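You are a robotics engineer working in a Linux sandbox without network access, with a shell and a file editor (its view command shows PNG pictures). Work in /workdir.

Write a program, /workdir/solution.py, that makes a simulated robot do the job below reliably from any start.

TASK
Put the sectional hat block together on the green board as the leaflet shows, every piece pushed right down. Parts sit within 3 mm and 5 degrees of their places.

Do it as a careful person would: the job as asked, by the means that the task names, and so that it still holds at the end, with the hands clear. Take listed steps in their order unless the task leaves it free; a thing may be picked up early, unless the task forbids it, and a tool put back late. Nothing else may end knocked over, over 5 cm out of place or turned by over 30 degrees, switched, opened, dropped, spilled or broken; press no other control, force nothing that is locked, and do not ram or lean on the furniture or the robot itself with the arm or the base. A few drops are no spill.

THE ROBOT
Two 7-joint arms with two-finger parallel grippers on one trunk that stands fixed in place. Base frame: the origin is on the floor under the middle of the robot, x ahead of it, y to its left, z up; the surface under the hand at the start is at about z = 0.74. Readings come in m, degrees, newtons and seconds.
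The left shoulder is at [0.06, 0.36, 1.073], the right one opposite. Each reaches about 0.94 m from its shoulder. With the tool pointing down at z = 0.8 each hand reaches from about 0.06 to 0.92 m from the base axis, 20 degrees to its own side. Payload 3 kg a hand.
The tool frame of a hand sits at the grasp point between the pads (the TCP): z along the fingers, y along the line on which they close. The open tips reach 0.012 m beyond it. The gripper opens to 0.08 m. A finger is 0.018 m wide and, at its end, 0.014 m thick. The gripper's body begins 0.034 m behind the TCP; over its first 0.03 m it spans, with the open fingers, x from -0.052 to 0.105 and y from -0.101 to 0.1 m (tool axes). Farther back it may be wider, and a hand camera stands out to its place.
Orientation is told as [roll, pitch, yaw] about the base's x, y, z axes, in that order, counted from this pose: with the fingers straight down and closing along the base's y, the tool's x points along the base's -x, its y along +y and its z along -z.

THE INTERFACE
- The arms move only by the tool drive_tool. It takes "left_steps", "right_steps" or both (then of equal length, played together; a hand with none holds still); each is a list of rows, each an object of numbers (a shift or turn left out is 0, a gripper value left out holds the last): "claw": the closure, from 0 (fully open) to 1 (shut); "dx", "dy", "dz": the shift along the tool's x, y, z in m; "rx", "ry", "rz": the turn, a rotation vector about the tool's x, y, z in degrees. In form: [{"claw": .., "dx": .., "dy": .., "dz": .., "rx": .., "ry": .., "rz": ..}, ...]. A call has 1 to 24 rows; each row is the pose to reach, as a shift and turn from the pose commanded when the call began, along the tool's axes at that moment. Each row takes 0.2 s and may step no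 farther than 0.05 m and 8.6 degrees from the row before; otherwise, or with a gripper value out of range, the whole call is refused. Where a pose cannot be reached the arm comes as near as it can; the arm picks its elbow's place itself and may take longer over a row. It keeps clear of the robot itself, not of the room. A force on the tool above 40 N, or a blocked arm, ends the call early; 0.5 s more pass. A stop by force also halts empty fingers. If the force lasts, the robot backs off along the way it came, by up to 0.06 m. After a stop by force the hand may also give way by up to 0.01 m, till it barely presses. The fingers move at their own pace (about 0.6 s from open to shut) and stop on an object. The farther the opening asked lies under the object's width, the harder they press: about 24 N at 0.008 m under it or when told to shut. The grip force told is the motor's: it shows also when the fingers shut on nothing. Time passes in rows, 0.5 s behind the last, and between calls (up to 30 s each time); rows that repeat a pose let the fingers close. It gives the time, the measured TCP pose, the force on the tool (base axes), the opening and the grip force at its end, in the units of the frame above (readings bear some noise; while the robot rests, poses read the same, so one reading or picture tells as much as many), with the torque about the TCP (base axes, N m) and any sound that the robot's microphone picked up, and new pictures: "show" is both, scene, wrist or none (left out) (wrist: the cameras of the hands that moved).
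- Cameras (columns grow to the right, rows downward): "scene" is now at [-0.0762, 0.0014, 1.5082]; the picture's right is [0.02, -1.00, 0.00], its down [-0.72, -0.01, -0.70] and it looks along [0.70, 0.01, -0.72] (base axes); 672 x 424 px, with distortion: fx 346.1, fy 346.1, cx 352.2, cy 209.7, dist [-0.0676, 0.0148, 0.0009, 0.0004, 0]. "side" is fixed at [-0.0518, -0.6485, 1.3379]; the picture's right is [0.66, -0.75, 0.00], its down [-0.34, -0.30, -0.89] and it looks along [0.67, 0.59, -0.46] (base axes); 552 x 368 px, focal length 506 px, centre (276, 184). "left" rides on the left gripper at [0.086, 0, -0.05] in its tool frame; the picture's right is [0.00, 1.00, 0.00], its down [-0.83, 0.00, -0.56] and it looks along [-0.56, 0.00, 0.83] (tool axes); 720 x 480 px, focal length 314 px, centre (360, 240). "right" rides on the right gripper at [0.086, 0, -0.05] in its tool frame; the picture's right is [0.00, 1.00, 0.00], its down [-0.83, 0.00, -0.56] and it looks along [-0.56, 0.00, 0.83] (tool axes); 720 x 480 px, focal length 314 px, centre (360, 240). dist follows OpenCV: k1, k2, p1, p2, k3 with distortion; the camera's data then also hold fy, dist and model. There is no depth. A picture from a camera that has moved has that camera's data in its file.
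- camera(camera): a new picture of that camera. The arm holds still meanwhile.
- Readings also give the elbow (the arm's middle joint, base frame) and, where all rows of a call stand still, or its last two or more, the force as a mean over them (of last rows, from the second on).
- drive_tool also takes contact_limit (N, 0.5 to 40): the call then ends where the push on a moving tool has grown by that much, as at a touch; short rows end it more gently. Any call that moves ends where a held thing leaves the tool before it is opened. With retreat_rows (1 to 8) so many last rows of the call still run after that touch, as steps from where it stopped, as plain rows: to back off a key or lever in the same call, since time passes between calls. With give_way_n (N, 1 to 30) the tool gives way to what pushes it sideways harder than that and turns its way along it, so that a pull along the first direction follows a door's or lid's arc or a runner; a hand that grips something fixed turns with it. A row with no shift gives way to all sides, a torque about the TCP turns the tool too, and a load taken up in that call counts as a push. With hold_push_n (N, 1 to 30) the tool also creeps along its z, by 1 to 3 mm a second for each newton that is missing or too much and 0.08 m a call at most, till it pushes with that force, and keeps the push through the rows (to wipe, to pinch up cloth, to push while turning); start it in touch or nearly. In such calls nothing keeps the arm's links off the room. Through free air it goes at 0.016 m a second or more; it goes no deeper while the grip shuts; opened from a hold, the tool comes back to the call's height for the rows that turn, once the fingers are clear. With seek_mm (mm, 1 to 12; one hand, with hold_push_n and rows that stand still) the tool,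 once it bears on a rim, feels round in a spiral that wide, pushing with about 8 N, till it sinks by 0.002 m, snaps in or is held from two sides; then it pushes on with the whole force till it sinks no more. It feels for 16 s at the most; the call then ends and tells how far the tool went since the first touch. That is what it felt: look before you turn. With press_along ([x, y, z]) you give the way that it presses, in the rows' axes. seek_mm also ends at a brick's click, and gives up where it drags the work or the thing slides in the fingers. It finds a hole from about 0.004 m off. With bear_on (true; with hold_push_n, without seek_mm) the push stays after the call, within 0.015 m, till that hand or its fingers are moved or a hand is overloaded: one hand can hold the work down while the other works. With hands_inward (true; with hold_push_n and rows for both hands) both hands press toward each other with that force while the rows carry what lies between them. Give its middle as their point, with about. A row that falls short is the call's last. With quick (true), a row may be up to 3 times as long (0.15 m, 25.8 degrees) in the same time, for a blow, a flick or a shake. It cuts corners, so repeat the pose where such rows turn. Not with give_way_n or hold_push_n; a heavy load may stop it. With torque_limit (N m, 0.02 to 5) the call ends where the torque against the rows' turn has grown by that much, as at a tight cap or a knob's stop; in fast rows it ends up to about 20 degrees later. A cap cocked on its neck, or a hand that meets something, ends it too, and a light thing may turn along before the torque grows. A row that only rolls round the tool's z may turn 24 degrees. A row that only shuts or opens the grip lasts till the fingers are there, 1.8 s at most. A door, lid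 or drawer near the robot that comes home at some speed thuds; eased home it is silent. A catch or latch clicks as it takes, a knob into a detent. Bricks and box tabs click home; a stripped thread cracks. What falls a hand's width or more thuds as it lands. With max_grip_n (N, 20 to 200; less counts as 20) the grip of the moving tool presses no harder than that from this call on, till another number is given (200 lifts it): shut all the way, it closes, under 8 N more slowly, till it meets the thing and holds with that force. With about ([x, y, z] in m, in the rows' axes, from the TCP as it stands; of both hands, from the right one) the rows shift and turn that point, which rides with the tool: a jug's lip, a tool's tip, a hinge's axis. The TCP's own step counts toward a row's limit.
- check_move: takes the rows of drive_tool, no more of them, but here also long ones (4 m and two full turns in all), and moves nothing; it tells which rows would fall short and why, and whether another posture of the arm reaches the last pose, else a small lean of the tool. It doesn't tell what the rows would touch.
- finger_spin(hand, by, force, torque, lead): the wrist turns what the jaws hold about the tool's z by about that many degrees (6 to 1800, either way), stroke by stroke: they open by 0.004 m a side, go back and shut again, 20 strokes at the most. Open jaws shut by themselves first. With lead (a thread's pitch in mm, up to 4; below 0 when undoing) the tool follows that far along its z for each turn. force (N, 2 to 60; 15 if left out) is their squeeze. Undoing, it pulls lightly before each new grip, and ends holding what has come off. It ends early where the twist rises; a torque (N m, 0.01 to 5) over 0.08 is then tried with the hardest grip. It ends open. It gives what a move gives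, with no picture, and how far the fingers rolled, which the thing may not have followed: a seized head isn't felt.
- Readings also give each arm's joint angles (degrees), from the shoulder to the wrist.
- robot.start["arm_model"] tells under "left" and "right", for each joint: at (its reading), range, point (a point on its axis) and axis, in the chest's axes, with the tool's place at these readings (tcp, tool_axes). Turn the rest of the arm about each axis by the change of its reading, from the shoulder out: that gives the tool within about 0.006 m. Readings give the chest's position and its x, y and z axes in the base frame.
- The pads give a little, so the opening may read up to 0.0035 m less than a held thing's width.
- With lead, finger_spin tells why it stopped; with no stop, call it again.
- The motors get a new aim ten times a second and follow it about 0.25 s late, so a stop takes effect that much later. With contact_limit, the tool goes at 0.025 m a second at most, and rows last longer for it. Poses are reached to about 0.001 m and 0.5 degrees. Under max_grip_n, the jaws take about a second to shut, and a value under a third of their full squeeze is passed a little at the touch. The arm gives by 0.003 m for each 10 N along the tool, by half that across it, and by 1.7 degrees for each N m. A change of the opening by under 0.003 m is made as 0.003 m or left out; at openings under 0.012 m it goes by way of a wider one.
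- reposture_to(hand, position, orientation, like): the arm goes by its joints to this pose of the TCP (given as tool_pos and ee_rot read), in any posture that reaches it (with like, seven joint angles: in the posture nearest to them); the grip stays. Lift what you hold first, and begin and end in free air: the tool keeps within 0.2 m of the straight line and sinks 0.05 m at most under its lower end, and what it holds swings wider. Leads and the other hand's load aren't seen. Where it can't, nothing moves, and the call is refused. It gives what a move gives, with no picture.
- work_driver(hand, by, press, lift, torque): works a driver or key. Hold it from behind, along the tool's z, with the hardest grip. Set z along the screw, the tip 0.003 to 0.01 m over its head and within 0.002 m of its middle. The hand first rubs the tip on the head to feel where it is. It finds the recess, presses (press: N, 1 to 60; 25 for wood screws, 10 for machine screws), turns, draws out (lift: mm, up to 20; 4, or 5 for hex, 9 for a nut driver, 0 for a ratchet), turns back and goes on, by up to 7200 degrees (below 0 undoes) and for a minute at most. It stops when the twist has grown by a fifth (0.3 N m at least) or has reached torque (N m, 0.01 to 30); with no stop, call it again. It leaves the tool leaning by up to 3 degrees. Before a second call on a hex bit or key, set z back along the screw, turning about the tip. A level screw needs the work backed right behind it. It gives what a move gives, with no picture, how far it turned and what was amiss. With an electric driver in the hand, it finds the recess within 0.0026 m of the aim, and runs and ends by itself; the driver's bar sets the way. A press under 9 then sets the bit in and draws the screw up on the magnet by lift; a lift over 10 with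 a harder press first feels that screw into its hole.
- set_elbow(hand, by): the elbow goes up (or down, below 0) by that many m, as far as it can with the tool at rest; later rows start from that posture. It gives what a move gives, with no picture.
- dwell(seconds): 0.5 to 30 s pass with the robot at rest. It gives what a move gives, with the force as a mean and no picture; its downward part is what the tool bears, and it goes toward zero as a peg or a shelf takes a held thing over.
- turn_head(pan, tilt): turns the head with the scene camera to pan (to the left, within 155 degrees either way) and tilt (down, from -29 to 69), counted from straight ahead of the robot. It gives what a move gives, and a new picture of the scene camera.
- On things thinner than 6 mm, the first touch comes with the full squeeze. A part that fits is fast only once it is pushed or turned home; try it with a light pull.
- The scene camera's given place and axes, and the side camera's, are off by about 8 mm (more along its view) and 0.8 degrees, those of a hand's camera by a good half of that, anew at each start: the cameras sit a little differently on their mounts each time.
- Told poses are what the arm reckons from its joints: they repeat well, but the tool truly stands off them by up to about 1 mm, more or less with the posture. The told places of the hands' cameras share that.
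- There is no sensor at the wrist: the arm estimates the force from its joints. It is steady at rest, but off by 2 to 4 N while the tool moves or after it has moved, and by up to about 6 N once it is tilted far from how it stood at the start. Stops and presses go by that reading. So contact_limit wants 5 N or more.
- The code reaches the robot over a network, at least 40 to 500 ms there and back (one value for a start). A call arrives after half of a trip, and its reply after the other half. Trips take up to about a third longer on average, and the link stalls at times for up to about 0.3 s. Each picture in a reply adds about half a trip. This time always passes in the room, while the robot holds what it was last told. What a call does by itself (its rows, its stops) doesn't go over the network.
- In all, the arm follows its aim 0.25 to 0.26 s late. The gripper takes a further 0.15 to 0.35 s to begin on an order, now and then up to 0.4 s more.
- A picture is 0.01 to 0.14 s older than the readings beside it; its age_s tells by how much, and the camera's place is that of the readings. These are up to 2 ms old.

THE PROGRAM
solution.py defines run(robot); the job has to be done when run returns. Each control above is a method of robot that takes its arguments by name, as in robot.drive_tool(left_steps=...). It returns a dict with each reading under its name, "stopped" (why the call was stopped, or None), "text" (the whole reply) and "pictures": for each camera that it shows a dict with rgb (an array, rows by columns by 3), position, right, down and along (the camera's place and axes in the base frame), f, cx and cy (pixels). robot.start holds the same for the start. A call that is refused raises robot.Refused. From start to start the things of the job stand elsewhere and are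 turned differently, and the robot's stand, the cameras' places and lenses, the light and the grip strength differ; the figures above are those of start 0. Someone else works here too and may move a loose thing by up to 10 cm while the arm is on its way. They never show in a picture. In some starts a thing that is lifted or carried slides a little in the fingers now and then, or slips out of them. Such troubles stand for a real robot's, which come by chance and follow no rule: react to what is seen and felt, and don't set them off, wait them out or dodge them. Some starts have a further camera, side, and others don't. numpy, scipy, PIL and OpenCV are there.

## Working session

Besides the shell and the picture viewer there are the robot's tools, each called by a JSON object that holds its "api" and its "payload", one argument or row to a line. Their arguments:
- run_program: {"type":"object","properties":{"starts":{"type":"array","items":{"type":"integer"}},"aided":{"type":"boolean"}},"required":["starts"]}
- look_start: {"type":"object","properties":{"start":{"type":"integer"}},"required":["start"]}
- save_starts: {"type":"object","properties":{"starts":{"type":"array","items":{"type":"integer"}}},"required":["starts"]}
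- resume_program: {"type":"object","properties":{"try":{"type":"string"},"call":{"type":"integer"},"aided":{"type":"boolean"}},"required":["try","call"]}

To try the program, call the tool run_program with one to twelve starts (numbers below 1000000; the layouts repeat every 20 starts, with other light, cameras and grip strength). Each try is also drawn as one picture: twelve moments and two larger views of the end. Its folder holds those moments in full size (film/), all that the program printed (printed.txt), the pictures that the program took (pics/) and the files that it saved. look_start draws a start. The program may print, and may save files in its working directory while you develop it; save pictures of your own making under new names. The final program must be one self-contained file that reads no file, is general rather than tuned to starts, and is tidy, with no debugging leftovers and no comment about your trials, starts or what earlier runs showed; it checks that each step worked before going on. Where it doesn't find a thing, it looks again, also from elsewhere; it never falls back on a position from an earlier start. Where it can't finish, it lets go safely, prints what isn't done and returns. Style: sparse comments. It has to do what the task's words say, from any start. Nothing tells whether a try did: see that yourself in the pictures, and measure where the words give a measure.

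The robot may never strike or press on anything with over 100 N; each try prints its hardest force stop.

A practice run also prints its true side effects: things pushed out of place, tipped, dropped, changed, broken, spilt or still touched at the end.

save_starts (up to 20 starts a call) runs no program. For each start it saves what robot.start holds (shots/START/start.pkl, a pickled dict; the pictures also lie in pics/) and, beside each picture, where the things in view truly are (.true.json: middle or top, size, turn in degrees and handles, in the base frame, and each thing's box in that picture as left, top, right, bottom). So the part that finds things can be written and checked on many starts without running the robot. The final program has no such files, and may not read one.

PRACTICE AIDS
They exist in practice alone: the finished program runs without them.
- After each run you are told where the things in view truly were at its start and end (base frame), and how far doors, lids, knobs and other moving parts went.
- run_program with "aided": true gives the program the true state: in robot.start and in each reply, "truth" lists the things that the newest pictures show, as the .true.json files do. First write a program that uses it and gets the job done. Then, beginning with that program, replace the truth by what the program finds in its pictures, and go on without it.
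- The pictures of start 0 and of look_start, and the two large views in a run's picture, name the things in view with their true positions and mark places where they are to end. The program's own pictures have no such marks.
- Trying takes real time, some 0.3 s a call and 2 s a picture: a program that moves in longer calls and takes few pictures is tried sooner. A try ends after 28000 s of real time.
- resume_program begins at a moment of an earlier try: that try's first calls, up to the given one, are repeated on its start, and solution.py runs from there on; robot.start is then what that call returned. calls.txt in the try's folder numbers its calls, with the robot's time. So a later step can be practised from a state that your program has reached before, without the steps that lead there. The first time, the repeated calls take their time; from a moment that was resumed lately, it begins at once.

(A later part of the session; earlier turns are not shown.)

```bash
cd /workdir && cat src/g_plan.py
```

```text
class Relief:
    """Heights of all that stands on the table, widened by a few millimetres."""
    CELL = 0.002
    GRID = plane_grid((0.0, -0.9), (1.2, 0.9), 0.0, CELL)

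    def __init__(self, board, pieces, slots):
        self.board = board
        self.heights = furniture_height(board, self.GRID).astype(np.float32)
        blocks = [(BOARD_CORNERS, board)]
        blocks += [(box_corners((x - 0.004, x + 0.004), (y - 0.004, y + 0.004), (0, z)), board) for x, y, z in PEGS]
        blocks += [(box_corners((-0.016, 0.016), (-0.046, 0.046), (-SLOT_FLOOR, 0.017)), slot) for slot in slots]
        for corners, pose in blocks:
            self.fill(self.heights, corners, [hull_planes(corners)], pose)
        for piece in pieces:
            self.fill(self.heights, piece.shape.corners, piece.shape.solids, piece.pose)
        disc = cv2.getStructuringElement(cv2.MORPH_ELLIPSE, (5, 5))
        self.heights = cv2.dilate(self.heights, disc)
        self.wider = cv2.dilate(self.heights, disc)

    def cells(self, points):
        index = ((points[..., :2] - self.GRID[0, 0, :2]) / self.CELL + 0.5).astype(int)
        return np.clip(index, 0, np.array(self.heights.shape) - 1)

    def add(self, corners, pose, margin):
        corners = corners + margin * np.sign(corners - corners.mean(0))
        for heights in (self.heights, self.wider):
            self.fill(heights, corners, [hull_planes(corners)], pose)

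    def fill(self, heights, corners, solids, pose):
        cells = self.cells(apply(pose, corners))
        window = tuple(slice(a, b + 1) for a, b in zip(cells.min(0), cells.max(0)))
        for planes in solids:
            bottom, top = chords(planes @ inverse(pose), self.GRID[window], UP)
            heights[window] = np.maximum(heights[window], np.where(top > bottom, top, 0))

    def gaps(self, points, wide=False):
        cells = self.cells(points)
        return points[..., 2] - (self.wider if wide else self.heights)[cells[..., 0], cells[..., 1]]

    def clearance(self, poses, points, wide=False):
        """How far each pose could sink before one of its points touches something."""
        return self.gaps(apply(poses, points), wide).min(-1)

    def fall_risk(self, poses, shape):
        """How bad it would be to lose a piece at each pose."""
        points = shape.skin[::5]
        height = apply(poses, points)[..., 2].min(-1) - TABLE_Z
        over_things = self.clearance(poses, points, True) < height - 0.003
        near_edge = np.clip(1.5 - edge_distance(self.board, poses[..., :3, 3]) / (0.05 + height), 0, 1)
        return 10 * height * (1 + 3 * over_things + 10 * near_edge)


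# An ending holds a cost for each grasp; its seat is None where the piece is only set down on the table.
Ending = namedtuple("Ending", "arm goal seat costs")
# With a skew the hand comes askew to a piece that it cannot take square; air is the piece's pose for a handover.
Plan = namedtuple("Plan", "cost piece arm grasp skew ending air", defaults=[None] * 5)
Load = namedtuple("Load", "piece held width")
SKEW_ANGLES = [(0, 0, 0)] + [(sign * x, 0, sign * z) for x, z in ((0, 15), (10, 0), (20, 0), (0, 28))
                             for sign in (1, -1)]
SKEWS = [turn(*angles) for angles in SKEW_ANGLES]


def cheapest(plans):
    return min(plans, key=lambda plan: plan.cost)


def slip_way(goal, rock, early=0.012, deeper=0.0):
    """Poses in which a slip enters its gap edge first, rights itself against the inner pieces, and then
    dips into the brim with one end (rock: 1 or -1) before the other. The table is in mm and degrees."""
    # The columns are out, along, up, lean and rock.
    table = np.array([(3.7, 0, 81, 32, 0), (3.7, 0, 73.2, 32, 0), (-0.5, 0, 71.8, 32, 0), (-2, 0, 71, 17, 0),
                      (-1.8, 0, 68.5, 7, 0), (-1, 0, 64, 0, 0), (0, 0, 46, 0, 0), (0, -4, 30, 0, 7), (0, -4, 16, 0, 7),
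                      (0, 5, 16, 0, 7), (0, 3, 15, 0, 0), (0, -0.5, 1000 * early, 0, 0)])
    table[1:4, 2] -= deeper
    steps = [np.interp(np.linspace(0, 11, 34), range(12), column) for column in table.T]
    corner = shift(-0.003, 0.071 * rock)
    return [goal @ shift(out / 1000, rock * along / 1000, up / 1000)
            @ corner @ turn(-rock * dip, -lean) @ inverse(corner) for out, along, up, lean, dip in zip(*steps)]


def way_out(tools):
    """The steepest direction in which the open fingers slide off a piece."""
    closing = tools[..., :3, 1]
    return unit(UP - closing * closing[..., 2:])


def finger_room(skew):
    return 0.012 + 0.0007 * np.linalg.norm(SKEW_ANGLES[skew])


def pose_costs(arm, tools, limit=64, caution=1):
    tilt = tilt_of(tools @ TOOL_DOWN)
    return np.where(tilt < limit, (tilt / 25) ** 2 + caution * arm.strain(tools), np.inf)


def pick_costs(arm, relief, shape, pose, skew=0):
    """What each grasp costs on a piece at the pose; the relief is without that piece."""
    pose = moved(pose, max(TABLE_Z - apply(pose, shape.corners)[:, 2].min(), 0) * UP)
    tools = pose @ shape.grasps @ SKEWS[skew]
    cost = shape.costs / 2 + pose_costs(arm, tools)
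    if skew:
        cost += 6 + 0.6 * np.linalg.norm(SKEW_ANGLES[skew])
        cost[shape.widths + finger_room(skew) > 0.085] = np.inf
        usable = np.nonzero(cost < 40)[0]
        cost[usable[hand_gap(apply(inverse(tools[usable]) @ pose, shape.skin[::2])) < 0]] = np.inf
    away = way_out(pose @ shape.grasps)
    backs = (0, 0.015, 0.04) if tilt_of(pose) > 3 else (0,)
    for back, wide, price in [(back, False, np.inf) for back in backs] + [(0, True, 1)]:
        usable = np.nonzero(cost < 40)[0]
        hands = hand_points(shape.widths[usable] + finger_room(skew))
        room = relief.clearance(moved(tools[usable], back * away[usable]), hands, wide)
        cost[usable[room < 0.001]] += price
    return np.where(cost < 40, cost, np.inf)


def release_height(relief, tools, width):
    """How far above its place a piece has to be let go, for the hand to stay clear."""
    return np.maximum(0.001 - relief.clearance(tools, hand_points(width + 0.008)), 0)


def seat_costs(arm, relief, shape, goal):
    tools = goal @ shape.grasps
    cost = shape.costs / 2 + pose_costs(arm, tools)
    if shape is SLIP:
        ways = [np.array(slip_way(goal, rock))[::3, None] for rock in (-1, 1)]
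        cost += np.min([arm.strain(way @ shape.grasps).max(0) for way in ways], 0)
    usable = np.isfinite(cost)
    early = release_height(relief, tools[usable], shape.widths[usable])
    cost[usable] += np.where(early > shape.drop, np.inf, early / 0.005)
    return cost


def free_spots(board, relief, shape):
    """Poses on the bare table in front of the board in which the piece has room around it."""
    reach = np.linalg.norm(shape.corners[:, :2], axis=1).max() + 0.02
    disc = plane_grid((-reach, -reach), (reach + 0.001, reach + 0.001), 0.001, 0.008).reshape(-1, 3)
    disc = disc[np.linalg.norm(disc[:, :2], axis=1) <= reach]
    grid = apply(board, box_corners(np.arange(-0.28, 0, 0.02), np.arange(-0.4, 0.41, 0.04), [0]))
    spots = [shift(x, y, TABLE_Z) for x, y, _ in grid]
    spots = [spot for spot in spots if relief.clearance(spot, disc) > 0]
    wishes = apply(board, [(-0.22, y, 0) for y in (0, -0.15, 0.15)])
    return [min(spots, key=lambda spot: np.linalg.norm(spot[:3, 3] - wish)) @ turn(z=yaw)
            for wish in wishes if spots for yaw in range(0, 360, 30)]


def strokes(board, relief, piece):
    """Level shifts of a piece, first those that rub on nothing and end in the open in front of the board."""
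    points = apply(piece.pose, piece.shape.skin[::3])
    around = np.array([apply(turn(z=heading), (1, 0, 0)) for heading in range(0, 360, 15)])

    def overlap(offsets):
        return np.clip(-relief.gaps(points + offsets[..., None, :]) - 0.002, 0, 0.05).mean((-1, -2))

    shifts = np.vstack([length * around for length in (0.03, 0.06, 0.1)])
    rub = overlap(shifts[:, None] * np.linspace(0.2, 1, 5)[:, None])
    crowd = overlap(shifts[:, None] + np.vstack([0.02 * around[::3], 0.045 * around[::2]]))
    ends = piece.core() + shifts
    away = np.linalg.norm((ends - apply(board, (-0.22, 0, 0)))[:, :2], axis=1)
    return shifts[np.argsort(300 * rub + 50 * crowd + away + 10 * np.maximum(0.09 - edge_distance(board, ends), 0))]


def drag_spot(relief, piece, ahead):
    """Where the fingertips go to draw a piece ahead: just behind its middle, or behind its ridge if it leans."""
    skin = apply(piece.pose, piece.shape.skin) - piece.core()
    back = min(0.012, 0.2 * np.ptp(skin[:, 2]))
    if not piece.rests():
        in_line = skin[np.abs(skin @ np.cross(UP, ahead)) < 0.012]
        back = max(back, 0.014 - in_line[in_line[:, 2].argmax()] @ ahead)
    spot = piece.core() - back * ahead
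    return spot - relief.gaps(spot + box_corners((-0.007, 0.007), (-0.007, 0.007), [0])).min() * UP


def hands_gap(first, first_width, second, second_width):
    """How far two hands on one piece keep apart, also while one of them comes or goes."""
    relative = inverse(first) @ second
    first_width, second_width = first_width + 0.01, second_width + 0.01
    return np.minimum(hand_gap(apply(relative, hand_points(second_width)), first_width),
                      hand_gap(apply(inverse(relative), hand_points(first_width)), second_width))


class Planner:
    """Finds the cheapest next move for one loose piece: straight to a seat, by way of the table,
    or from hand to hand."""

    def __init__(self, arms, board, relief, piece):
        self.arms, self.board, self.relief, self.piece, self.shape = arms, board, relief, piece, piece.shape
        self.taking = {arm: np.array([pick_costs(arm, relief, self.shape, piece.pose, skew)
                                      for skew in range(len(SKEWS))]) for arm in arms}
        self.spots = None

    def plan(self, seat):
        goals = [(arm, seat_pose(arm.board, self.shape, seat + flip))
                 for arm in self.arms for flip in ((0, 180) if self.shape is WEDGE else (0,))]
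        endings = [Ending(arm, goal, seat, seat_costs(arm, self.relief, self.shape, goal)) for arm, goal in goals]
        least = min(ending.costs.min() for ending in endings)
        plan = cheapest(map(self.with_one_hand, endings))
        if plan.cost > least + 6 and self.shape is not SLIP:
            endings += self.table_endings(endings)
            plan = cheapest(map(self.with_one_hand, endings))
        if plan.cost > least + 30:
            plan = cheapest([plan, *(self.with_handover(arm, endings) for arm in self.arms)])
        return plan

    def table_endings(self, seatings):
        if self.spots is None:
            self.spots = [(spot, {arm: pick_costs(arm, self.relief, self.shape, spot) for arm in self.arms})
                          for spot in free_spots(self.board, self.relief, self.shape)]
        return [Ending(arm, spot, None, there[arm] + 5 + min((there[end.arm] + end.costs).min() for end in seatings))
                for spot, there in self.spots for arm in self.arms]

    def with_one_hand(self, ending):
        cost = self.taking[ending.arm] + ending.costs
        skew, grasp = np.unravel_index(cost.argmin(), cost.shape)
        return Plan(cost.min(), self.piece, ending.arm, grasp, skew, ending)

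    def with_handover(self, giver, endings):
        grasps, widths = self.shape.grasps, self.shape.widths
        endings = [ending for ending in endings if ending.arm is not giver]
        onward = np.array([ending.costs for ending in endings])
        cost = self.taking[giver].min(0)[:, None] + onward.min(0) + self.shape.costs[:, None] / 2
        between = np.degrees(np.arccos(np.clip(grasps[:, :3, 2] @ grasps[:, :3, 2].T, -1, 1)))
        cost[(between < 50) | (between > 146)] = np.inf
        pairs = np.argsort((cost + (between / 50) ** 2).ravel())[:min(np.isfinite(cost).sum(), 30000)]
        plans = [Plan(np.inf, self.piece)]
        for start in range(0, len(pairs), 500):
            first, second = np.unravel_index(pairs[start:start + 500], cost.shape)
            gaps = hands_gap(grasps[first], widths[first], grasps[second], widths[second])
            for a, b, gap in zip(first[gaps > 0.001], second[gaps > 0.001], gaps[gaps > 0.001]):
                ending = endings[onward[:, b].argmin()]
                extra, air = self.meeting(giver, a, ending.arm, b)
                extra += 15 + max(0.01 - gap, 0) / 0.002
                skew = self.taking[giver][:, a].argmin()
                plans.append(Plan(cost[a, b] + extra, self.piece, giver, a, skew, ending, air))
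            if sum(np.isfinite(plan.cost) for plan in plans) > 150:
                break
        return cheapest(plans)

    def meeting(self, giver, first, taker, second):
        """The piece's best pose in the air for two grasps, each hand coming from its own side, and its cost."""
        tools = self.shape.grasps[[first, second]]
        up, left = -unit(tools[0, :3, 2] + tools[1, :3, 2]), giver.sign * unit(tools[1, :3, 2] - tools[0, :3, 2])
        frame = shift(*tools[:, :3, 3].mean(0))
        frame[:3, :3] = np.column_stack([np.cross(left, up), left, up])
        poses = MEETINGS @ inverse(frame)
        cost = MEETING_COSTS.copy()
        for arm, tool in zip((giver, taker), tools):
            cost += pose_costs(arm, poses @ tool, limit=74, caution=8)
        for k in np.argsort(cost)[:np.isfinite(cost).sum()]:
            if min(self.relief.clearance(poses[k] @ tools, hand_points(0.08)).min(),
                   self.relief.clearance(poses[k], self.shape.skin)) > 0.02:
                return cost[k], poses[k]
        return np.inf, None


MEETING_GRID = box_corners((0.42, 0.48), (0.87, 0.92), range(-45, 46, 15))
MEETINGS = np.array([flat_pose(x, 0, z, yaw) for x, z, yaw in MEETING_GRID])
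MEETING_COSTS = (((MEETING_GRID - [0.42, 0.87, 0]) / [0.1, 0.05, 25]) ** 2).sum(1)
```

```bash
cd /workdir && cat src/b_shapes.py; cat mkres.py; cat build.sh; cat g.sh
```

```text
class Shape:
    """A kind of piece, as a stack of outlines. Its x points outward from the board's middle, and its origin lies
    under the middle of its bounding box. It may be let go up to drop above its seat; entry tells how far out
    it comes down, and the height at which it moves over the seat."""

    def __init__(self, name, rings, wood, seats, pinches, drop, entry=(0.0, 0.02), holes=(), parts=None):
        rings = np.array(rings, float)
        self.name, self.wood, self.seats, self.drop, self.entry = name, wood, seats, drop, entry
        self.radius = (rings[..., 0].max() + rings[..., 0].min()) / 2
        self.rings = rings - [self.radius, 0, 0]
        self.corners = self.rings.reshape(-1, 3)
        self.height = self.corners[:, 2].max()
        parts = [self.rings[:, part].reshape(-1, 3) for part in parts or [slice(None)]]
        self.solids = [hull_planes(part) for part in parts]
        self.volume = sum(ConvexHull(part).volume for part in parts)
        self.holes = [(x - self.radius, y) for x, y in holes]
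        self.points, self.tangents, self.faces = self.sample_edges()
        middle = self.points[np.abs(self.points[:, 1]) < 0.025]
        self.core = (middle.min(0) + middle.max(0)) / 2
        extents = zip(self.corners.min(0), self.corners.max(0))
        grid = box_corners(*(np.linspace(a, b, int((b - a) / 0.011) + 2) for a, b in extents))
        self.skin = np.vstack([self.points[::2], grid[self.contains(grid, 1e-4)]])
        self.grasps, self.widths, self.costs = map(np.concatenate, zip(*map(self.list_grasps, pinches)))

    def turned(self, pose, rotation):
        """The pose after a turn about the piece's core."""
        return pose @ shift(*self.core) @ rotation @ shift(*-self.core)

    def contains(self, points, margin):
        return np.any([(points @ planes[:, :3].T + planes[:, 3] < margin).all(-1) for planes in self.solids], 0)

    def list_grasps(self, pinch):
        """Tool poses from all around a pinch, with the widths gripped and a cost for a small or off-centre hold."""
        tools = shift(-self.radius) @ pinch @ AROUND
        closing = tools[:, :3, 1]
        enter, leave = np.swapaxes([chords(planes - [0, 0, 0, 1e-5], apply(tools, PAD), closing[:, None])
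                                    for planes in self.solids], 0, 1)
        near, far = np.where(enter < leave, enter, 1).min(0), np.where(enter < leave, leave, -1).max(0)
        first, last = near.min(1, keepdims=True), far.max(1, keepdims=True)
        share = ((near < first + 0.003) & (far > last - 0.003) & (near < far)).mean(1)
        tools[:, :3, 3] += closing * (first + last) / 2
        lever = np.linalg.norm(np.cross((tools[:, :3, 3] - self.core) * [1, 1, 0.3], closing), axis=1)
        good = (share > 0.17) & (hand_gap(apply(inverse(tools), self.skin)) > 0.001)
        cost = 2 * (1 / share[good] - 1) ** 1.5 + (lever[good] * self.volume / 4e-6 / share[good]) ** 2
        return tools[good], (last - first)[good, 0], cost

    def sample_edges(self, spacing=0.003):
        """Points along all edges, with the edge's direction and the normals of its two faces."""
        ring, ahead = self.rings, np.roll(self.rings, -1, 1)
        walls = unit(np.cross(ahead[1:] - ring[:-1], ring[1:] - ahead[:-1]))
        cap = np.tile([0.0, 0.0, 1.0], (1, ring.shape[1], 1))
        faces = np.concatenate([-cap, walls, cap])
        groups = [(ring, ahead, faces[:-1], faces[1:]), (ring[:-1], ring[1:], walls, np.roll(walls, 1, 1))]
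        samples = []
        for group in groups:
            for a, b, first, second in zip(*(g.reshape(-1, 3) for g in group)):
                count = max(1, int(np.linalg.norm(b - a) / spacing))
                samples += [(a + (b - a) * (i + 0.5) / count, unit(b - a), first, second) for i in range(count)]
        for (x, y), t in product(self.holes, np.linspace(0, 2 * np.pi, 12, endpoint=False)):
            out = np.array([np.cos(t), np.sin(t), 0])
            samples.append(([x, y, self.height] + HOLE_RADIUS * out, np.cross(out, [0, 0, 1]), [0, 0, 1], -out))
        samples = np.array(samples, float)
        return samples[:, 0], samples[:, 1], samples[:, 2:]

    def visible(self, eye):
        """Indices of the edge points that an eye (in the piece's frame) sees, and which are on the outline."""
        facing = dots((eye - self.points)[:, None], self.faces) > 0
        outline = facing[:, 0] != facing[:, 1]
        index = np.nonzero(outline | (facing.all(1) & (dots(self.faces[:, 0], self.faces[:, 1]) < 0.55)))[0]
        if len(self.solids) > 1:
            outside = self.points[index] + 0.002 * self.faces[index].sum(1)
            index = index[~hidden(eye, outside, [(planes, np.eye(4)) for planes in self.solids])]
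        return index, outline[index]


def brim_rings(inner, outer, half_angle, bevel=0.0):
    def wall(axes, inset, side):
        end = half_angle - inset / np.mean(axes)
        points = arc(*np.subtract(axes, side * inset), end - bevel / np.mean(axes), 13)
        first, last = arc(*np.subtract(axes, side * (inset + bevel)), end, 2)
        return ([first, *points, last] if bevel else points)[::side]

    levels = [(0, bevel), (bevel, 0), (BRIM_HEIGHT - bevel, 0), (BRIM_HEIGHT, bevel)][::1 if bevel else 3]
    return [[(x, y, z) for x, y in wall(outer, inset, 1) + wall(inner, inset, -1)] for z, inset in levels]


def brim_parts(count):
    """Splits a curved outline with count points on each wall into four nearly convex parts."""
    cuts = np.linspace(0, count - 1, 5).round().astype(int)
    return [np.r_[a:b + 1, 2 * count - 1 - b:2 * count - a] for a, b in zip(cuts, cuts[1:])]


def crown_rings(axes, outline, shoulder=0.014):
    """Outlines of a cut from the crown, whose top edge is rounded; outline(a, b, z) gives one."""
    levels = [(0, 0)] + [(CROWN_HEIGHT - shoulder * (1 - np.sin(t)), shoulder * (1 - np.cos(t)))
                         for t in np.linspace(0, np.pi / 2, 5)]
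    return [[(x, y, z) for x, y in outline(axes[0] - inset, axes[1] - inset, z)] for z, inset in levels]


def arc(a, b, half_angle, count):
    return [(a * np.cos(t), b * np.sin(t)) for t in np.linspace(-half_angle, half_angle, count)]


def end_outline(a, b, _):
    return arc(a, b, np.arccos(0.03 / a), 17)


def side_outline(a, b, z):
    inner = 0.0185 + 0.006 * z / CROWN_HEIGHT
    return [(inner, -0.0229)] + arc(a, b, np.arcsin(0.0229 / b), 5) + [(inner, 0.0229)]


def slip_outline(a, b, _):
    return [(x, side * b * np.sqrt(1 - (x / a) ** 2))
            for x, side in ((0.0235, -1), (0.0295, -1), (0.0295, 1), (0.0235, 1))]


def slip_rings():
    foot, *rest = crown_rings(CROWN_AXES[::-1], slip_outline)
    return [[(x + 0.6 * (0.0265 - x), y, 0) for x, y, _ in foot], [(x, y, 0.0075) for x, y, _ in foot], *rest]


def wedge_rings():
    return [[(x, -y, z), (x, y, z), (-x, y, z), (-x, -y, z)]
            for x, y, z in ((0.0182, 0.02, 0), (0.0186, 0.0228, 0.005), (0.024, 0.0228, CROWN_HEIGHT - 0.0003))]


def pinches(axis, xs, ys, zs):
    """Tool poses that close along one of the piece's axes, on a grid given in mm."""
    closing = {"x": stance(90), "y": stance(), "z": stance(roll=90)}[axis]
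    return [shift(*point / 1000) @ closing for point in box_corners(xs, ys, zs)]


def brim_pinches(a, b):
    spots = [flat_pose(a * np.cos(t), b * np.sin(t), 0, np.degrees(np.arctan2(a * np.sin(t), b * np.cos(t))))
             for t in np.linspace(-0.5, 0.5, 11)]
    return ([spot @ pinch for spot in spots for pinch in pinches("x", [0], [0], range(16, 29, 3))]
            + [spot @ pinch for spot in spots[1::2]
               for pinch in pinches("z", [-9, 0, 9], [0], [12]) + pinches("x", [0], [0], [2, 8])])


AROUND = np.array([turn(z=flip) @ turn(y=angle) for flip in (0, 180) for angle in range(0, 360, 6)])
END_PINCHES = (pinches("x", [59], [0], [12, 16, 20, 52, 57, 62])
               + pinches("z", [40, 48, 56, 64], range(-40, 41, 10), [37.5]))
SIDE_PINCHES = (pinches("x", [48], [-8, 0, 8], [18, 37, 52, 57, 62]) + pinches("y", [39, 47, 55], [0], [18, 37, 52, 60])
                + pinches("z", [32, 42, 52], [-12, 0, 12], [37.5]))
WEDGE_PINCHES = (pinches("y", [-8, 0, 8], [0], [18, 37, 57, 74, 77]) + pinches("x", [0], [-8, 0, 8], [18, 37, 57])
                 + pinches("z", [-10, 0, 10], [-12, 0, 12], [37.5]))
SLIP_PINCHES = (pinches("x", [26.5], [-55, -30, -15, 0, 15, 30, 55], [8, 37, 64, 76])
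                + pinches("z", [14, 16.3, 36.7, 39], [-48, -40, -30, 0, 30, 40, 48], [37.5]))

HOLE_RADIUS = 0.006
LONG_BRIM = Shape("long brim piece", brim_rings((0.076, 0.09), BRIM_AXES, 0.774, 0.0012), "light", (0, 180),
                  brim_pinches(0.0965, 0.1105), drop=0.013,
                  holes=[(0.0886, -0.0417), (0.0886, 0.0417)], parts=brim_parts(15))
SHORT_BRIM = Shape("short brim piece", brim_rings((0.0903, 0.076), (0.131, 0.1167), 0.774), "dark", (-90, 90),
                   brim_pinches(0.1105, 0.0965), drop=0.013, entry=(0.004, 0.0218),
                   holes=[(0.1013, -0.0363), (0.1013, 0.0363)], parts=brim_parts(13))
END = Shape("crown end piece", crown_rings(CROWN_AXES[::-1], end_outline), "light", (90, -90), END_PINCHES,
            drop=0.006, entry=(-0.01, 0.0195))
SIDE = Shape("crown side piece", crown_rings(CROWN_AXES, side_outline), "light", (0, 180), SIDE_PINCHES,
             drop=0.0095, entry=(-0.003, 0.0195))
WEDGE = Shape("crown wedge", wedge_rings(), "dark", (0,), WEDGE_PINCHES, drop=0.016)
SLIP = Shape("sizing slip", slip_rings(), "red", (90, -90), SLIP_PINCHES, drop=0.014)
BOARD_CORNERS = box_corners((-0.1225, 0.1225), (-0.135, 0.135), (-BOARD_HEIGHT, 0))
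LEAFLET_ORDER = (LONG_BRIM, SHORT_BRIM, END, SIDE, WEDGE, SLIP)
PEGS = [(sx * x, sy * y, height) for sx, sy in product((-1, 1), repeat=2) for x, y, height in
        ((0.0885, 0.042, 0.02), (0.0365, 0.1015, 0.02), (0.028, 0.054, 0.015), (0.048, 0, 0.015))]


class Piece:
    def __init__(self, shape, pose, seat=None):
        self.shape, self.pose, self.seat = shape, pose, seat

    def core(self):
        return apply(self.pose, self.shape.core)

    def stands(self):
        return tilt_of(self.pose) < 3 and self.pose[2, 3] < TABLE_Z + SLOT_FLOOR + 0.002

    def rests(self):
        """Whether it stands, or lies flat on the table."""
        return self.stands() or is_near(self.pose, laid_flat(self.shape, self.pose), 0.001, 1)

    def follow_roll(self, before):
        """A brim piece looks alike from both faces: if its ends seem to have changed places, it has rolled over."""
        if self.pose[:3, 1] @ before[:3, 1] < -0.5 * self.pose[2, 2]:
            self.pose = other_face(self.shape, self.pose)
        log("  roll", fmt(before), "now", fmt(self.pose), round(self.pose[2, 2], 2))

    def solids(self):
        return [(planes, self.pose) for planes in self.shape.solids]


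def seat_pose(board, shape, seat):
    return board @ turn(z=seat) @ shift(shape.radius)


def fits_seat(shape, seat, pose, above=0.003):
    """Whether a piece is in its seat, or up to so far above it. The wedge has play until the slips are in."""
    error = untwist(inverse(seat) @ pose)
    angle = wrap(yaw_of(inverse(seat) @ pose), 180 if shape in (WEDGE, SLIP) else 360)
    play = 0.008 if shape is WEDGE else 0.0035
    return np.hypot(*error[:2]) < play and abs(error[2]) < above and abs(angle) < 5 and tilt_of(pose) < 5


def other_face(shape, pose):
    return pose @ shift(z=shape.height) @ turn(x=180)


def laid_flat(shape, pose):
    """The pose in which the piece's most downward face lies on the table."""
    normals = np.vstack(shape.solids)[:, :3] @ pose[:3, :3].T
    core = shift(*apply(pose, shape.core))
    pose = core @ turn(*np.degrees(np.cross(UP, normals[normals[:, 2].argmin()]))) @ inverse(core) @ pose
    return shift(z=TABLE_Z - apply(pose, shape.corners)[:, 2].min()) @ pose


def furniture_height(board, points):
    """The table with the two leaflets behind the board (one leans back, one forward) and the cabinet beside it."""
    ahead, aside, _ = np.moveaxis(apply(inverse(board), points), -1, 0)
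    foot = 0.156 - 0.1 * np.maximum(aside - 0.15, 0)
    leaflets = np.where((aside < -0.06) & (ahead > 0.181), 1.0, 2 * (ahead - foot))
    return TABLE_Z + np.clip(leaflets, 0.115 * ((aside < -0.54) & (ahead > 0.03)), 0.27)


def edge_distance(board, points):
    """How far points are inside the working part of the table."""
    ahead, aside, _ = np.moveaxis(apply(inverse(board), points), -1, 0)
    return np.min([ahead + 0.39, aside + 0.55, 0.6 - aside], 0)

# mkres.py RUN START CALL : solution.py that restores the state of the first picture after CALL (hands must be empty)
exec(open('t_p2.py').read().split("if __name__")[0])
import os
run,st,call=int(sys.argv[1]),sys.argv[2],int(sys.argv[3])
S=shots(R(run,st));s=[s for s in S if s['call']>call][0]
A={}
for side in ('left','right'):
    q=[q for q in S if q['side']==side and q['board'] is not None][-1];v=load_view(0,q)
    A[side]=dict(mount=q['mount'].tolist(),board=q['board'].tolist(),balance=np.array(q['balance']).tolist(),camera=(inverse(q['tool'])@v.told).tolist())
slots=[b.tolist() for a,b,c in [q for q in S if len(q['pieces'])==11][0]['pieces'] if a==SLIP.name]
open('res.py','w').write(f'''
RES={dict(arms=A,slots=slots,pieces=[(a,b.tolist(),c) for a,b,c in s['pieces']])!r}
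_ai=Arm.__init__
def ai(self,robot,side):
    robot.start['pictures']=dict(robot.start.get('pictures') or {{}});robot.start['pictures'][side]=dict(rgb=np.zeros((2,2,3)),right=[1,0,0],down=[0,1,0],along=[0,0,1],position=[0,0,0],f=1,cx=1,cy=1)
    _ai(self,robot,side)
    for k,v in RES['arms'][side].items(): setattr(self,k,np.array(v))
Arm.__init__=ai
def fb(self):
    self.board=self.arms[1].board;self.slots=[np.array(p) for p in RES['slots']]
    self.pieces=[Piece(SH[a],np.array(b),c) for a,b,c in RES['pieces']]
    CALLS[0]={call}
    if self.missing(): self.free_hands();self.scan(np.array({[float(x) for x in sys.argv[4:6]]} or self.board[:2,3]))
Bench.find_board=fb
''')
os.system('./build.sh aid.py res.py')
print([(a,fmt(b),c) for a,b,c in s['pieces'] if c is None])
#!/bin/bash
# ./build.sh extra...  -> solution.py
cat src/*.py dbg.py "$@" > solution.py && python -c "import ast;ast.parse(open('solution.py').read())"
#!/bin/bash
# g.sh RUN [start] : condensed logs
for d in runs/$(printf %03d $1)_start${2:-*}; do echo "=== $d"; awk '/TROUBLE|INJECT|== drag/{t=1} /TROUBLE|INJECT|SLID|failed|forget|cpu|push|== drag|touch -?[0-9]|hand over|AIR|seat None/{print;next} /found/{if(t)print}' $d/log.txt | grep -v -E "go failed|text:" | sed -e 's/ piece//; s/out of the fingers//; s/crown //' | cut -c1-${W:-170}; grep -A12 Traceback $d/printed.txt 2>/dev/null | tail -8; done
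```

```bash
cd /workdir && ls runs/060_start188 | head; sed -n 500,545p runs/060_start188/calls.txt | cut -c1-200; ls runs/060_start188/pics | tail -80 | tr '\n' ' '; cat runs/060_start188/printed.txt | cut -c1-200
```

```text
calls.txt
film
film.png
pics
printed.txt
solution.py
500 1046.7 s drive_tool
501 1047.0 s camera
502 1048.8 s drive_tool
503 1050.9 s drive_tool
504 1052.0 s drive_tool
505 1053.1 s drive_tool
506 1054.5 s drive_tool
507 1059.2 s drive_tool
508 1063.7 s drive_tool
509 1064.2 s camera
510 1065.5 s drive_tool
511 1067.3 s drive_tool
512 1068.8 s drive_tool
513 1069.9 s drive_tool
514 1074.7 s drive_tool
515 1079.1 s drive_tool
516 1079.4 s camera
517 1082.7 s drive_tool
518 1082.9 s camera
519 1086.4 s drive_tool
520 1086.6 s camera
521 1089.9 s drive_tool
522 1090.1 s camera
523 1094.6 s drive_tool
524 1094.8 s camera
525 1128.3 s drive_tool
526 1128.5 s camera
527 1130.4 s drive_tool
528 1132.3 s drive_tool
529 1134.1 s drive_tool
530 1137.0 s drive_tool
531 1138.8 s drive_tool
532 1140.6 s drive_tool
533 1140.8 s camera
534 1143.7 s drive_tool
535 1143.9 s camera
536 1146.6 s drive_tool
537 1148.6 s drive_tool
538 1151.5 s drive_tool
539 1154.4 s drive_tool
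540 1156.2 s drive_tool
541 1158.5 s drive_tool
542 1160.9 s drive_tool
543 1161.1 s camera
544 1164.4 s drive_tool
545 1164.6 s camera
908_left.json 908_left.png 910_left.json 910_left.png 912_left.json 912_left.png 914_left.json 914_left.png 916_left.json 916_left.png 918_left.json 918_left.png 920_left.json 920_left.png 923_left.json 923_left.png 925_left.json 925_left.png 928_left.json 928_left.png 930_left.json 930_left.png 932_left.json 932_left.png 937_right.json 937_right.png 939_right.json 939_right.png 941_right.json 941_right.png 943_right.json 943_right.png 945_right.json 945_right.png 947_right.json 947_right.png 949_right.json 949_right.png 951_right.json 951_right.png 953_right.json 953_right.png 955_right.json 955_right.png 958_right.json 958_right.png 960_right.json 960_right.png 962_right.json 962_right.png 964_right.json 964_right.png 967_right.json 967_right.png 969_right.json 969_right.png 971_right.json 971_right.png 973_right.json 973_right.png 975_right.json 975_right.png 977_right.json 977_right.png 980_left.json 980_left.png 982_left.json 982_left.png 985_left.json 985_left.png 988_left.json 988_left.png 991_left.json 991_left.png 993_left.json 993_left.png 996_left.json 996_left.png 999_left.json 999_left.png Looking again: the crown side piece slipped out of the fingers.
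Looking again: the crown wedge slipped out of the fingers.
Looking again: the crown wedge slipped out of the fingers.
Looking again: the sizing slip slipped out of the fingers.
Looking again: the right hand did not get through: stopped in row 1 (right hand): the force on the tool passed its limit at 49 N (the readings are from after the stop); the commanded pose is now the m
Looking again: the sizing slip slipped out of the fingers.
Looking again: the sizing slip slipped out of the fingers.
Looking again: the sizing slip slipped out of the fingers.
Looking again: a crown wedge is nowhere to be seen.
Looking again: a crown wedge is nowhere to be seen.
Stopped: a crown wedge is nowhere to be seen.
Not in place: crown wedge, sizing slip.
```

```bash
cd /workdir && W=200 ./g.sh 53 169; cat src/e_find.py | head -220
```

```text
=== runs/053_start169
[83] TROUBLE the long brim is no longer in its place 
[95]   found long brim (636.3 427.6 739.6) yaw 87.6 tilt -0.0 -0.0 0.81 none
[132] TROUBLE the short brim slipped  
[143]   found short brim (584.1 496.0 739.4) yaw 99.3 tilt -0.0 -0.0 0.74 none
[241] INJECT end (684.5 120.2 813.8) yaw 90.4 tilt -0.0 -0.0
[244] TROUBLE the end slipped  
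[273]   found end (655.0 108.3 776.2) yaw 97.6 tilt 12.0 -6.4 0.6 none
[313] TROUBLE the side slipped  
[324]   forget sizing slip (653.7 -362.0 744.8) yaw -65.7 tilt -0.0 -0.0
[324]   found side (753.0 -275.7 739.9) yaw 17.6 tilt 0.0 -0.0 0.82 none
[324]   found sizing slip (652.2 -360.2 744.1) yaw -65.8 tilt -0.1 9.8 0.73 none
[349] == side seat None right cost 5.1 G [1, 0, 60] ax 1 tool [10, 0, 0] skew 0  from (760.4 -120.3 740.0) yaw 10.4 tilt 0.0 -0.0
[382] TROUBLE the side slipped  
[408]   found side (504.5 63.5 740.3) yaw 0.2 tilt 0.0 0.0 0.71 none
[448] INJECT wedge (651.3 -206.1 760.1) yaw 114.4 tilt 0.3 0.2
[451] TROUBLE the wedge slipped  
[475]   found wedge (691.4 -208.4 739.5) yaw 116.8 tilt 0.0 -0.0 0.65 none
[489]   held [0.1, -0.1, 0.3, -0.1, 0.2, -0.1] 0.28 [-0.2, -0.1, 3.8, -0.2, 0.1, -0.1] 0.65 SLID
[506] == drag sizing slip right [-0.05   0.087  0.   ] 0.0 from (652.2 -360.2 744.1) yaw -65.8 tilt -0.1 9.8
[510]   touch 0.4 F [0.3, -1.0, 1.1] open 0.0 t 1111
[523]   forget sizing slip (668.5 -394.7 744.7) yaw -65.8 tilt -0.0 -0.0
[523]   found sizing slip (649.5 -361.9 744.0) yaw -63.9 tilt -0.0 9.8 0.71 none
[523]   found sizing slip (666.9 -393.5 744.3) yaw -64.0 tilt -0.0 9.7 0.79 none
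[540] INJECT sizing slip (691.0 -97.8 813.8) yaw 87.4 tilt 0.1 -0.1
[543] TROUBLE the sizing slip slipped  
[555]   found sizing slip (695.1 -121.0 740.3) yaw 88.4 tilt 0.2 53.6 0.81 none
[573] TROUBLE the sizing slip slipped  
[583]   found sizing slip (652.7 -411.5 744.4) yaw -60.8 tilt 0.0 -9.4 0.76 none
[607]   held [0.1, 0.2, 0.6, 0.2, -1.2, 0.4] 0.35 [0.7, -0.1, 5.5, 0.3, -4.2, 0.0] 0.79 SLID
[632] == drag sizing slip right [-0.058 -0.016  0.   ] 2.3 from (695.5 -121.0 740.2) yaw 88.8 tilt 0.5 53.0
[635]   touch -15.1 F [2.2, -2.8, 2.6] open 0.0 t 1413
[648]   found sizing slip (682.0 -146.5 742.8) yaw 90.1 tilt 0.0 90.0 0.82 none
[654] == drag sizing slip right [-0.03  -0.052  0.   ] 0.1 from (682.5 -146.7 742.5) yaw 90.1 tilt 0.0 90.0
[657]   touch 0.5 F [1.1, -0.9, 0.0] open 0.0 t 1483
[670]   found sizing slip (662.0 -182.7 742.8) yaw 91.1 tilt 0.0 90.0 0.91 none
[676] == sizing slip seat -90 right cost 45.8 G [-10, 0, 37] ax 2 tool [181, 0, 0] skew 0 AIR (395.1 -34.4 823.1) yaw 80.0 tilt -9.4 45.3 from (662.3 -182.8 742.6) yaw 91.1 tilt 0.0 90.0
[693]   hand over 10.1 gap 6.7 [-14. -44.  12.]
[738] cpu 392.777357867 seated 11


class Hull:
    """For each wood, the space that shows its colour from all sides."""
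    CELL = 0.004

    def __init__(self, views, board, low, high):
        self.low = np.array([*low, TABLE_Z - self.CELL])
        axes = [np.arange(a, b, self.CELL) for a, b in zip(self.low, (*high, TABLE_Z + 0.2))]
        self.grid, seen = np.stack(np.meshgrid(*axes, indexing="ij"), -1), []
        for view in views:
            colours = cv2.GaussianBlur(view.rgb, (0, 0), 1.0)
            woods = np.stack([likeness(colours, wood) for wood in TINTS], -1)
            # A piece of another wood may be in front, so that counts for a little.
            woods = np.maximum(woods, 0.4 * woods.max(-1, keepdims=True)).astype(np.float32)
            woods[view.fingers > 0] = np.nan
            pixels = view.project(self.grid.reshape(len(self.grid), -1, 3))
            seen.append(np.where(view.contains(pixels, 1)[..., None], view.sample(woods, pixels), np.nan))
        self.filled = np.nan_to_num(np.sort(seen, 0)[:3].mean(0)).reshape(*self.grid.shape[:3], -1)
        self.filled[edge_distance(board, self.grid) < 0] = 0
        self.filled[self.grid[..., 2] < furniture_height(board, self.grid) - 0.001] = 0

    def erase(self, piece):
        near = np.linalg.norm(self.grid - apply(piece.pose, piece.shape.core), axis=-1) < 0.11
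        near[near] = piece.shape.contains(apply(inverse(piece.pose), self.grid[near]), 0.004)
        self.filled[near] = 0

    def score(self, shape, poses, count):
        """High where the piece's surface is in the hull and its surroundings are not."""
        some = slice(None, None, len(shape.points) // count + 1)
        points, normals = shape.points[some], unit(shape.faces[some].sum(1))
        shells = np.vstack([points - 0.002 * normals, points + 0.008 * normals])
        cells = (poses[:, :3, :3] @ shells.T + (poses[:, :3, 3] - self.low)[..., None]) / self.CELL + 0.5
        index = np.ravel_multi_index(tuple(cells.astype(int).swapaxes(0, 1)), self.grid.shape[:3], "clip")
        filled = self.filled[..., list(TINTS).index(shape.wood)]
        inside, outside = filled.ravel()[index].reshape(len(poses), 2, -1).mean(2).T
        return inside - 0.6 * outside

    def climb(self, shape, poses, freedom, rng):
        """Improves each pose by random steps; gives the scores and poses, the best first."""
        for size in np.geomspace(1.5, 0.25, 10):
            steps = rng.normal(size=(16, 6)) * freedom * size * [1, 1, 1, 1.5, 1.5, 1.5]
            steps = np.array([np.eye(4)] + [shape.turned(np.eye(4), twist(step)) for step in steps])
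            tries = poses[:, None] @ steps
            scores = self.score(shape, tries.reshape(-1, 4, 4), 100).reshape(len(poses), -1)
            poses = tries[np.arange(len(poses)), scores.argmax(1)]
        order = np.argsort(-scores.max(1))
        return scores.max(1)[order], poses[order]

    def places(self, shape, tumbled):
        """Spots where the piece may be, each with the clearly different poses that it may have there."""
        rng, count = np.random.default_rng(0), 40000 if tumbled else 15000
        filled = self.filled[..., list(TINTS).index(shape.wood)] > 0.6
        height = TABLE_Z + SLOT_FLOOR * (shape is SLIP) + shape.core[2]
        cores = self.grid[filled & (tumbled or np.abs(self.grid[..., 2] - height) < 0.6 * self.CELL)]
        if not len(cores):
            return []
        cores, turns = rng.choice(cores, count), rng.normal(size=(count, 4))
        if tumbled:
            turns[::2, :2] *= 0.25
        else:
            turns[:, :2], cores[:, 2] = 0, height
        poses = np.tile(np.eye(4), (count, 1, 1))
        poses[:, :3, :3], poses[:, :3, 3] = Rotation.from_quat(turns).as_matrix(), cores
        poses = poses @ shift(*-shape.core)
        freedom = np.multiply(FREE, [1] * 6 if tumbled else [1, 1, 0, 0, 0, 1])
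        order = np.argsort(-self.score(shape, poses, 50))
        cells = (cores[order, :2] / 0.04).round()
        best = np.concatenate([order[(cells == cell).all(1)][:25] for cell in np.unique(cells[:300], axis=0)])
        spots = []
        for score, pose in zip(*self.climb(shape, poses[best], freedom, rng)):
            core = apply(pose, shape.core)
            if score > 0.35 and len(spots) < 5 and all(np.linalg.norm(core - other) > 0.025 for other, _ in spots):
                twins = [shape.turned(pose, turn(*angles))
                         for angles in Rotation.create_group("O" if tumbled else "C4").as_rotvec(degrees=True)]
                scores, twins = self.climb(shape, np.array([pose] + twins), freedom / 2, rng)
                kept = []
                for twin in twins[scores > scores[0] - 0.13]:
                    if len(kept) < 10 and not any(is_near(twin, other, 1, 30) for other in kept):
                        kept.append(twin)
                spots.append((core, kept))
        return [poses for _, poses in spots]


FLIPS = (np.eye(4), turn(x=180), turn(y=180), turn(z=180))


def overlap(shape, pose, solids):
    """The share of a piece that would lie inside other things."""
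    points = apply(pose, shape.points - 0.003 * unit(shape.faces.sum(1)))
    inside = [(apply(inverse(at), points) @ planes[:, :3].T + planes[:, 3] < 0).all(1) for planes, at in solids]
    return np.any(inside, 0).mean()


def poses_at_seat(shape, seat, relief):
    """Poses of a piece that sticks in its seat or leans near it."""
    leaning = np.array([shape.turned(seat @ shift(x), turn(y=angle))
                        for x, angle in product((-0.045, -0.03, -0.015, 0, 0.015), (-90, -55, -25, 0, 25, 55, 90))])
    leaning = moved(leaning, np.outer(-0.003 - relief.clearance(leaning, shape.skin), UP))
    return [*leaning, *moved(seat, np.outer(np.arange(0, shape.height, 0.01), UP))]


def locate(shape, hull, views, solids, relief=None, seats=()):
    """The pose in which the pictures bear the piece out best, with its support. Given the relief,
    the piece may also have tumbled or may stick in one of the seats."""

    def refined(pose, spread):
        frame = shift(*apply(pose, shape.core))
        pose, support = fit_piece(shape, pose, views, spread, (0.008, 0.005, 0.003, 0.002, 0.002), solids, frame)
        return pose, support - overlap(shape, pose, solids)

    def settled(pose):
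        pose, support = refined(pose, FREE)
        if shape.holes and pose[2, 2] < 0:
            pose, support = refined(other_face(shape, pose), FREE)
        flat = laid_flat(shape, pose)
        propped = relief.clearance(pose, shape.skin) < 0.004 and not is_near(pose, flat, 0.005, 4)
        readings = [(pose, support - 0.05)] if propped else []
        if is_near(pose, flat, 0.012, 12):
            readings.append(refined(flat, FLAT))
        return readings

    def rounds():
        for poses in hull.places(shape, False):
            yield [refined(pose, FLAT) for pose in poses]
        if relief:
            for poses in hull.places(shape, True):
                yield [found for pose in poses for found in settled(pose)]
            for seat in seats:
                yield [found for pose in poses_at_seat(shape, seat, relief) for found in settled(pose)]

    best = (None, 0.0)
    for fits in rounds():
        for count, turns in ((5, FLIPS[:1]), (2, FLIPS), (4, FLIPS[:1])) if relief else ():
            fits.sort(key=lambda found: -found[1])
            fits += [found for pose, _ in fits[:count] for flip in turns for found in settled(shape.turned(pose, flip))]
        best = max([best, *fits], key=lambda found: found[1])
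        if best[1] > (0.75 if relief else 0.62):
            break
    return best
```

```bash
cd /workdir && ls runs/060_start188/pics | awk -F_ '$1>=515 && $1<=570' | grep png | tr '\n' ' '; cat mont.py
```

```text
515_right.png 520_right.png 523_right.png 525_right.png 528_right.png 530_right.png 532_right.png 535_left.png 539_right.png 542_right.png 547_right.png 552_left.png 554_right.png 562_right.png 570_left.png import sys,cv2,numpy as np
def mont(ims,out,cols=2,rot=True,scale=1):
    ims=[cv2.resize(i[::-1,::-1] if rot else i,None,fx=scale,fy=scale,interpolation=cv2.INTER_CUBIC if scale>1 else cv2.INTER_AREA) for i in ims]
    h=max(i.shape[0] for i in ims); w=max(i.shape[1] for i in ims)
    rows=(len(ims)+cols-1)//cols
    M=np.zeros((rows*h,cols*w,3),np.uint8)
    for k,i in enumerate(ims):
        if i.ndim==2: i=np.dstack([i]*3)
        M[k//cols*h:k//cols*h+i.shape[0],k%cols*w:k%cols*w+i.shape[1]]=i
    cv2.imwrite(out,M)
if __name__=='__main__':
    mont([cv2.imread(f) for f in sys.argv[4:]],sys.argv[1],int(sys.argv[2]),True,float(sys.argv[3]))
```

```bash
cd /workdir && P=runs/060_start188/pics; python mont.py tmp/m.png 3 0.8 $P/520_right.png $P/523_right.png $P/528_right.png $P/532_right.png $P/539_right.png $P/542_right.png $P/547_right.png $P/552_left.png $P/554_right.png
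```

```text
(no output)
```

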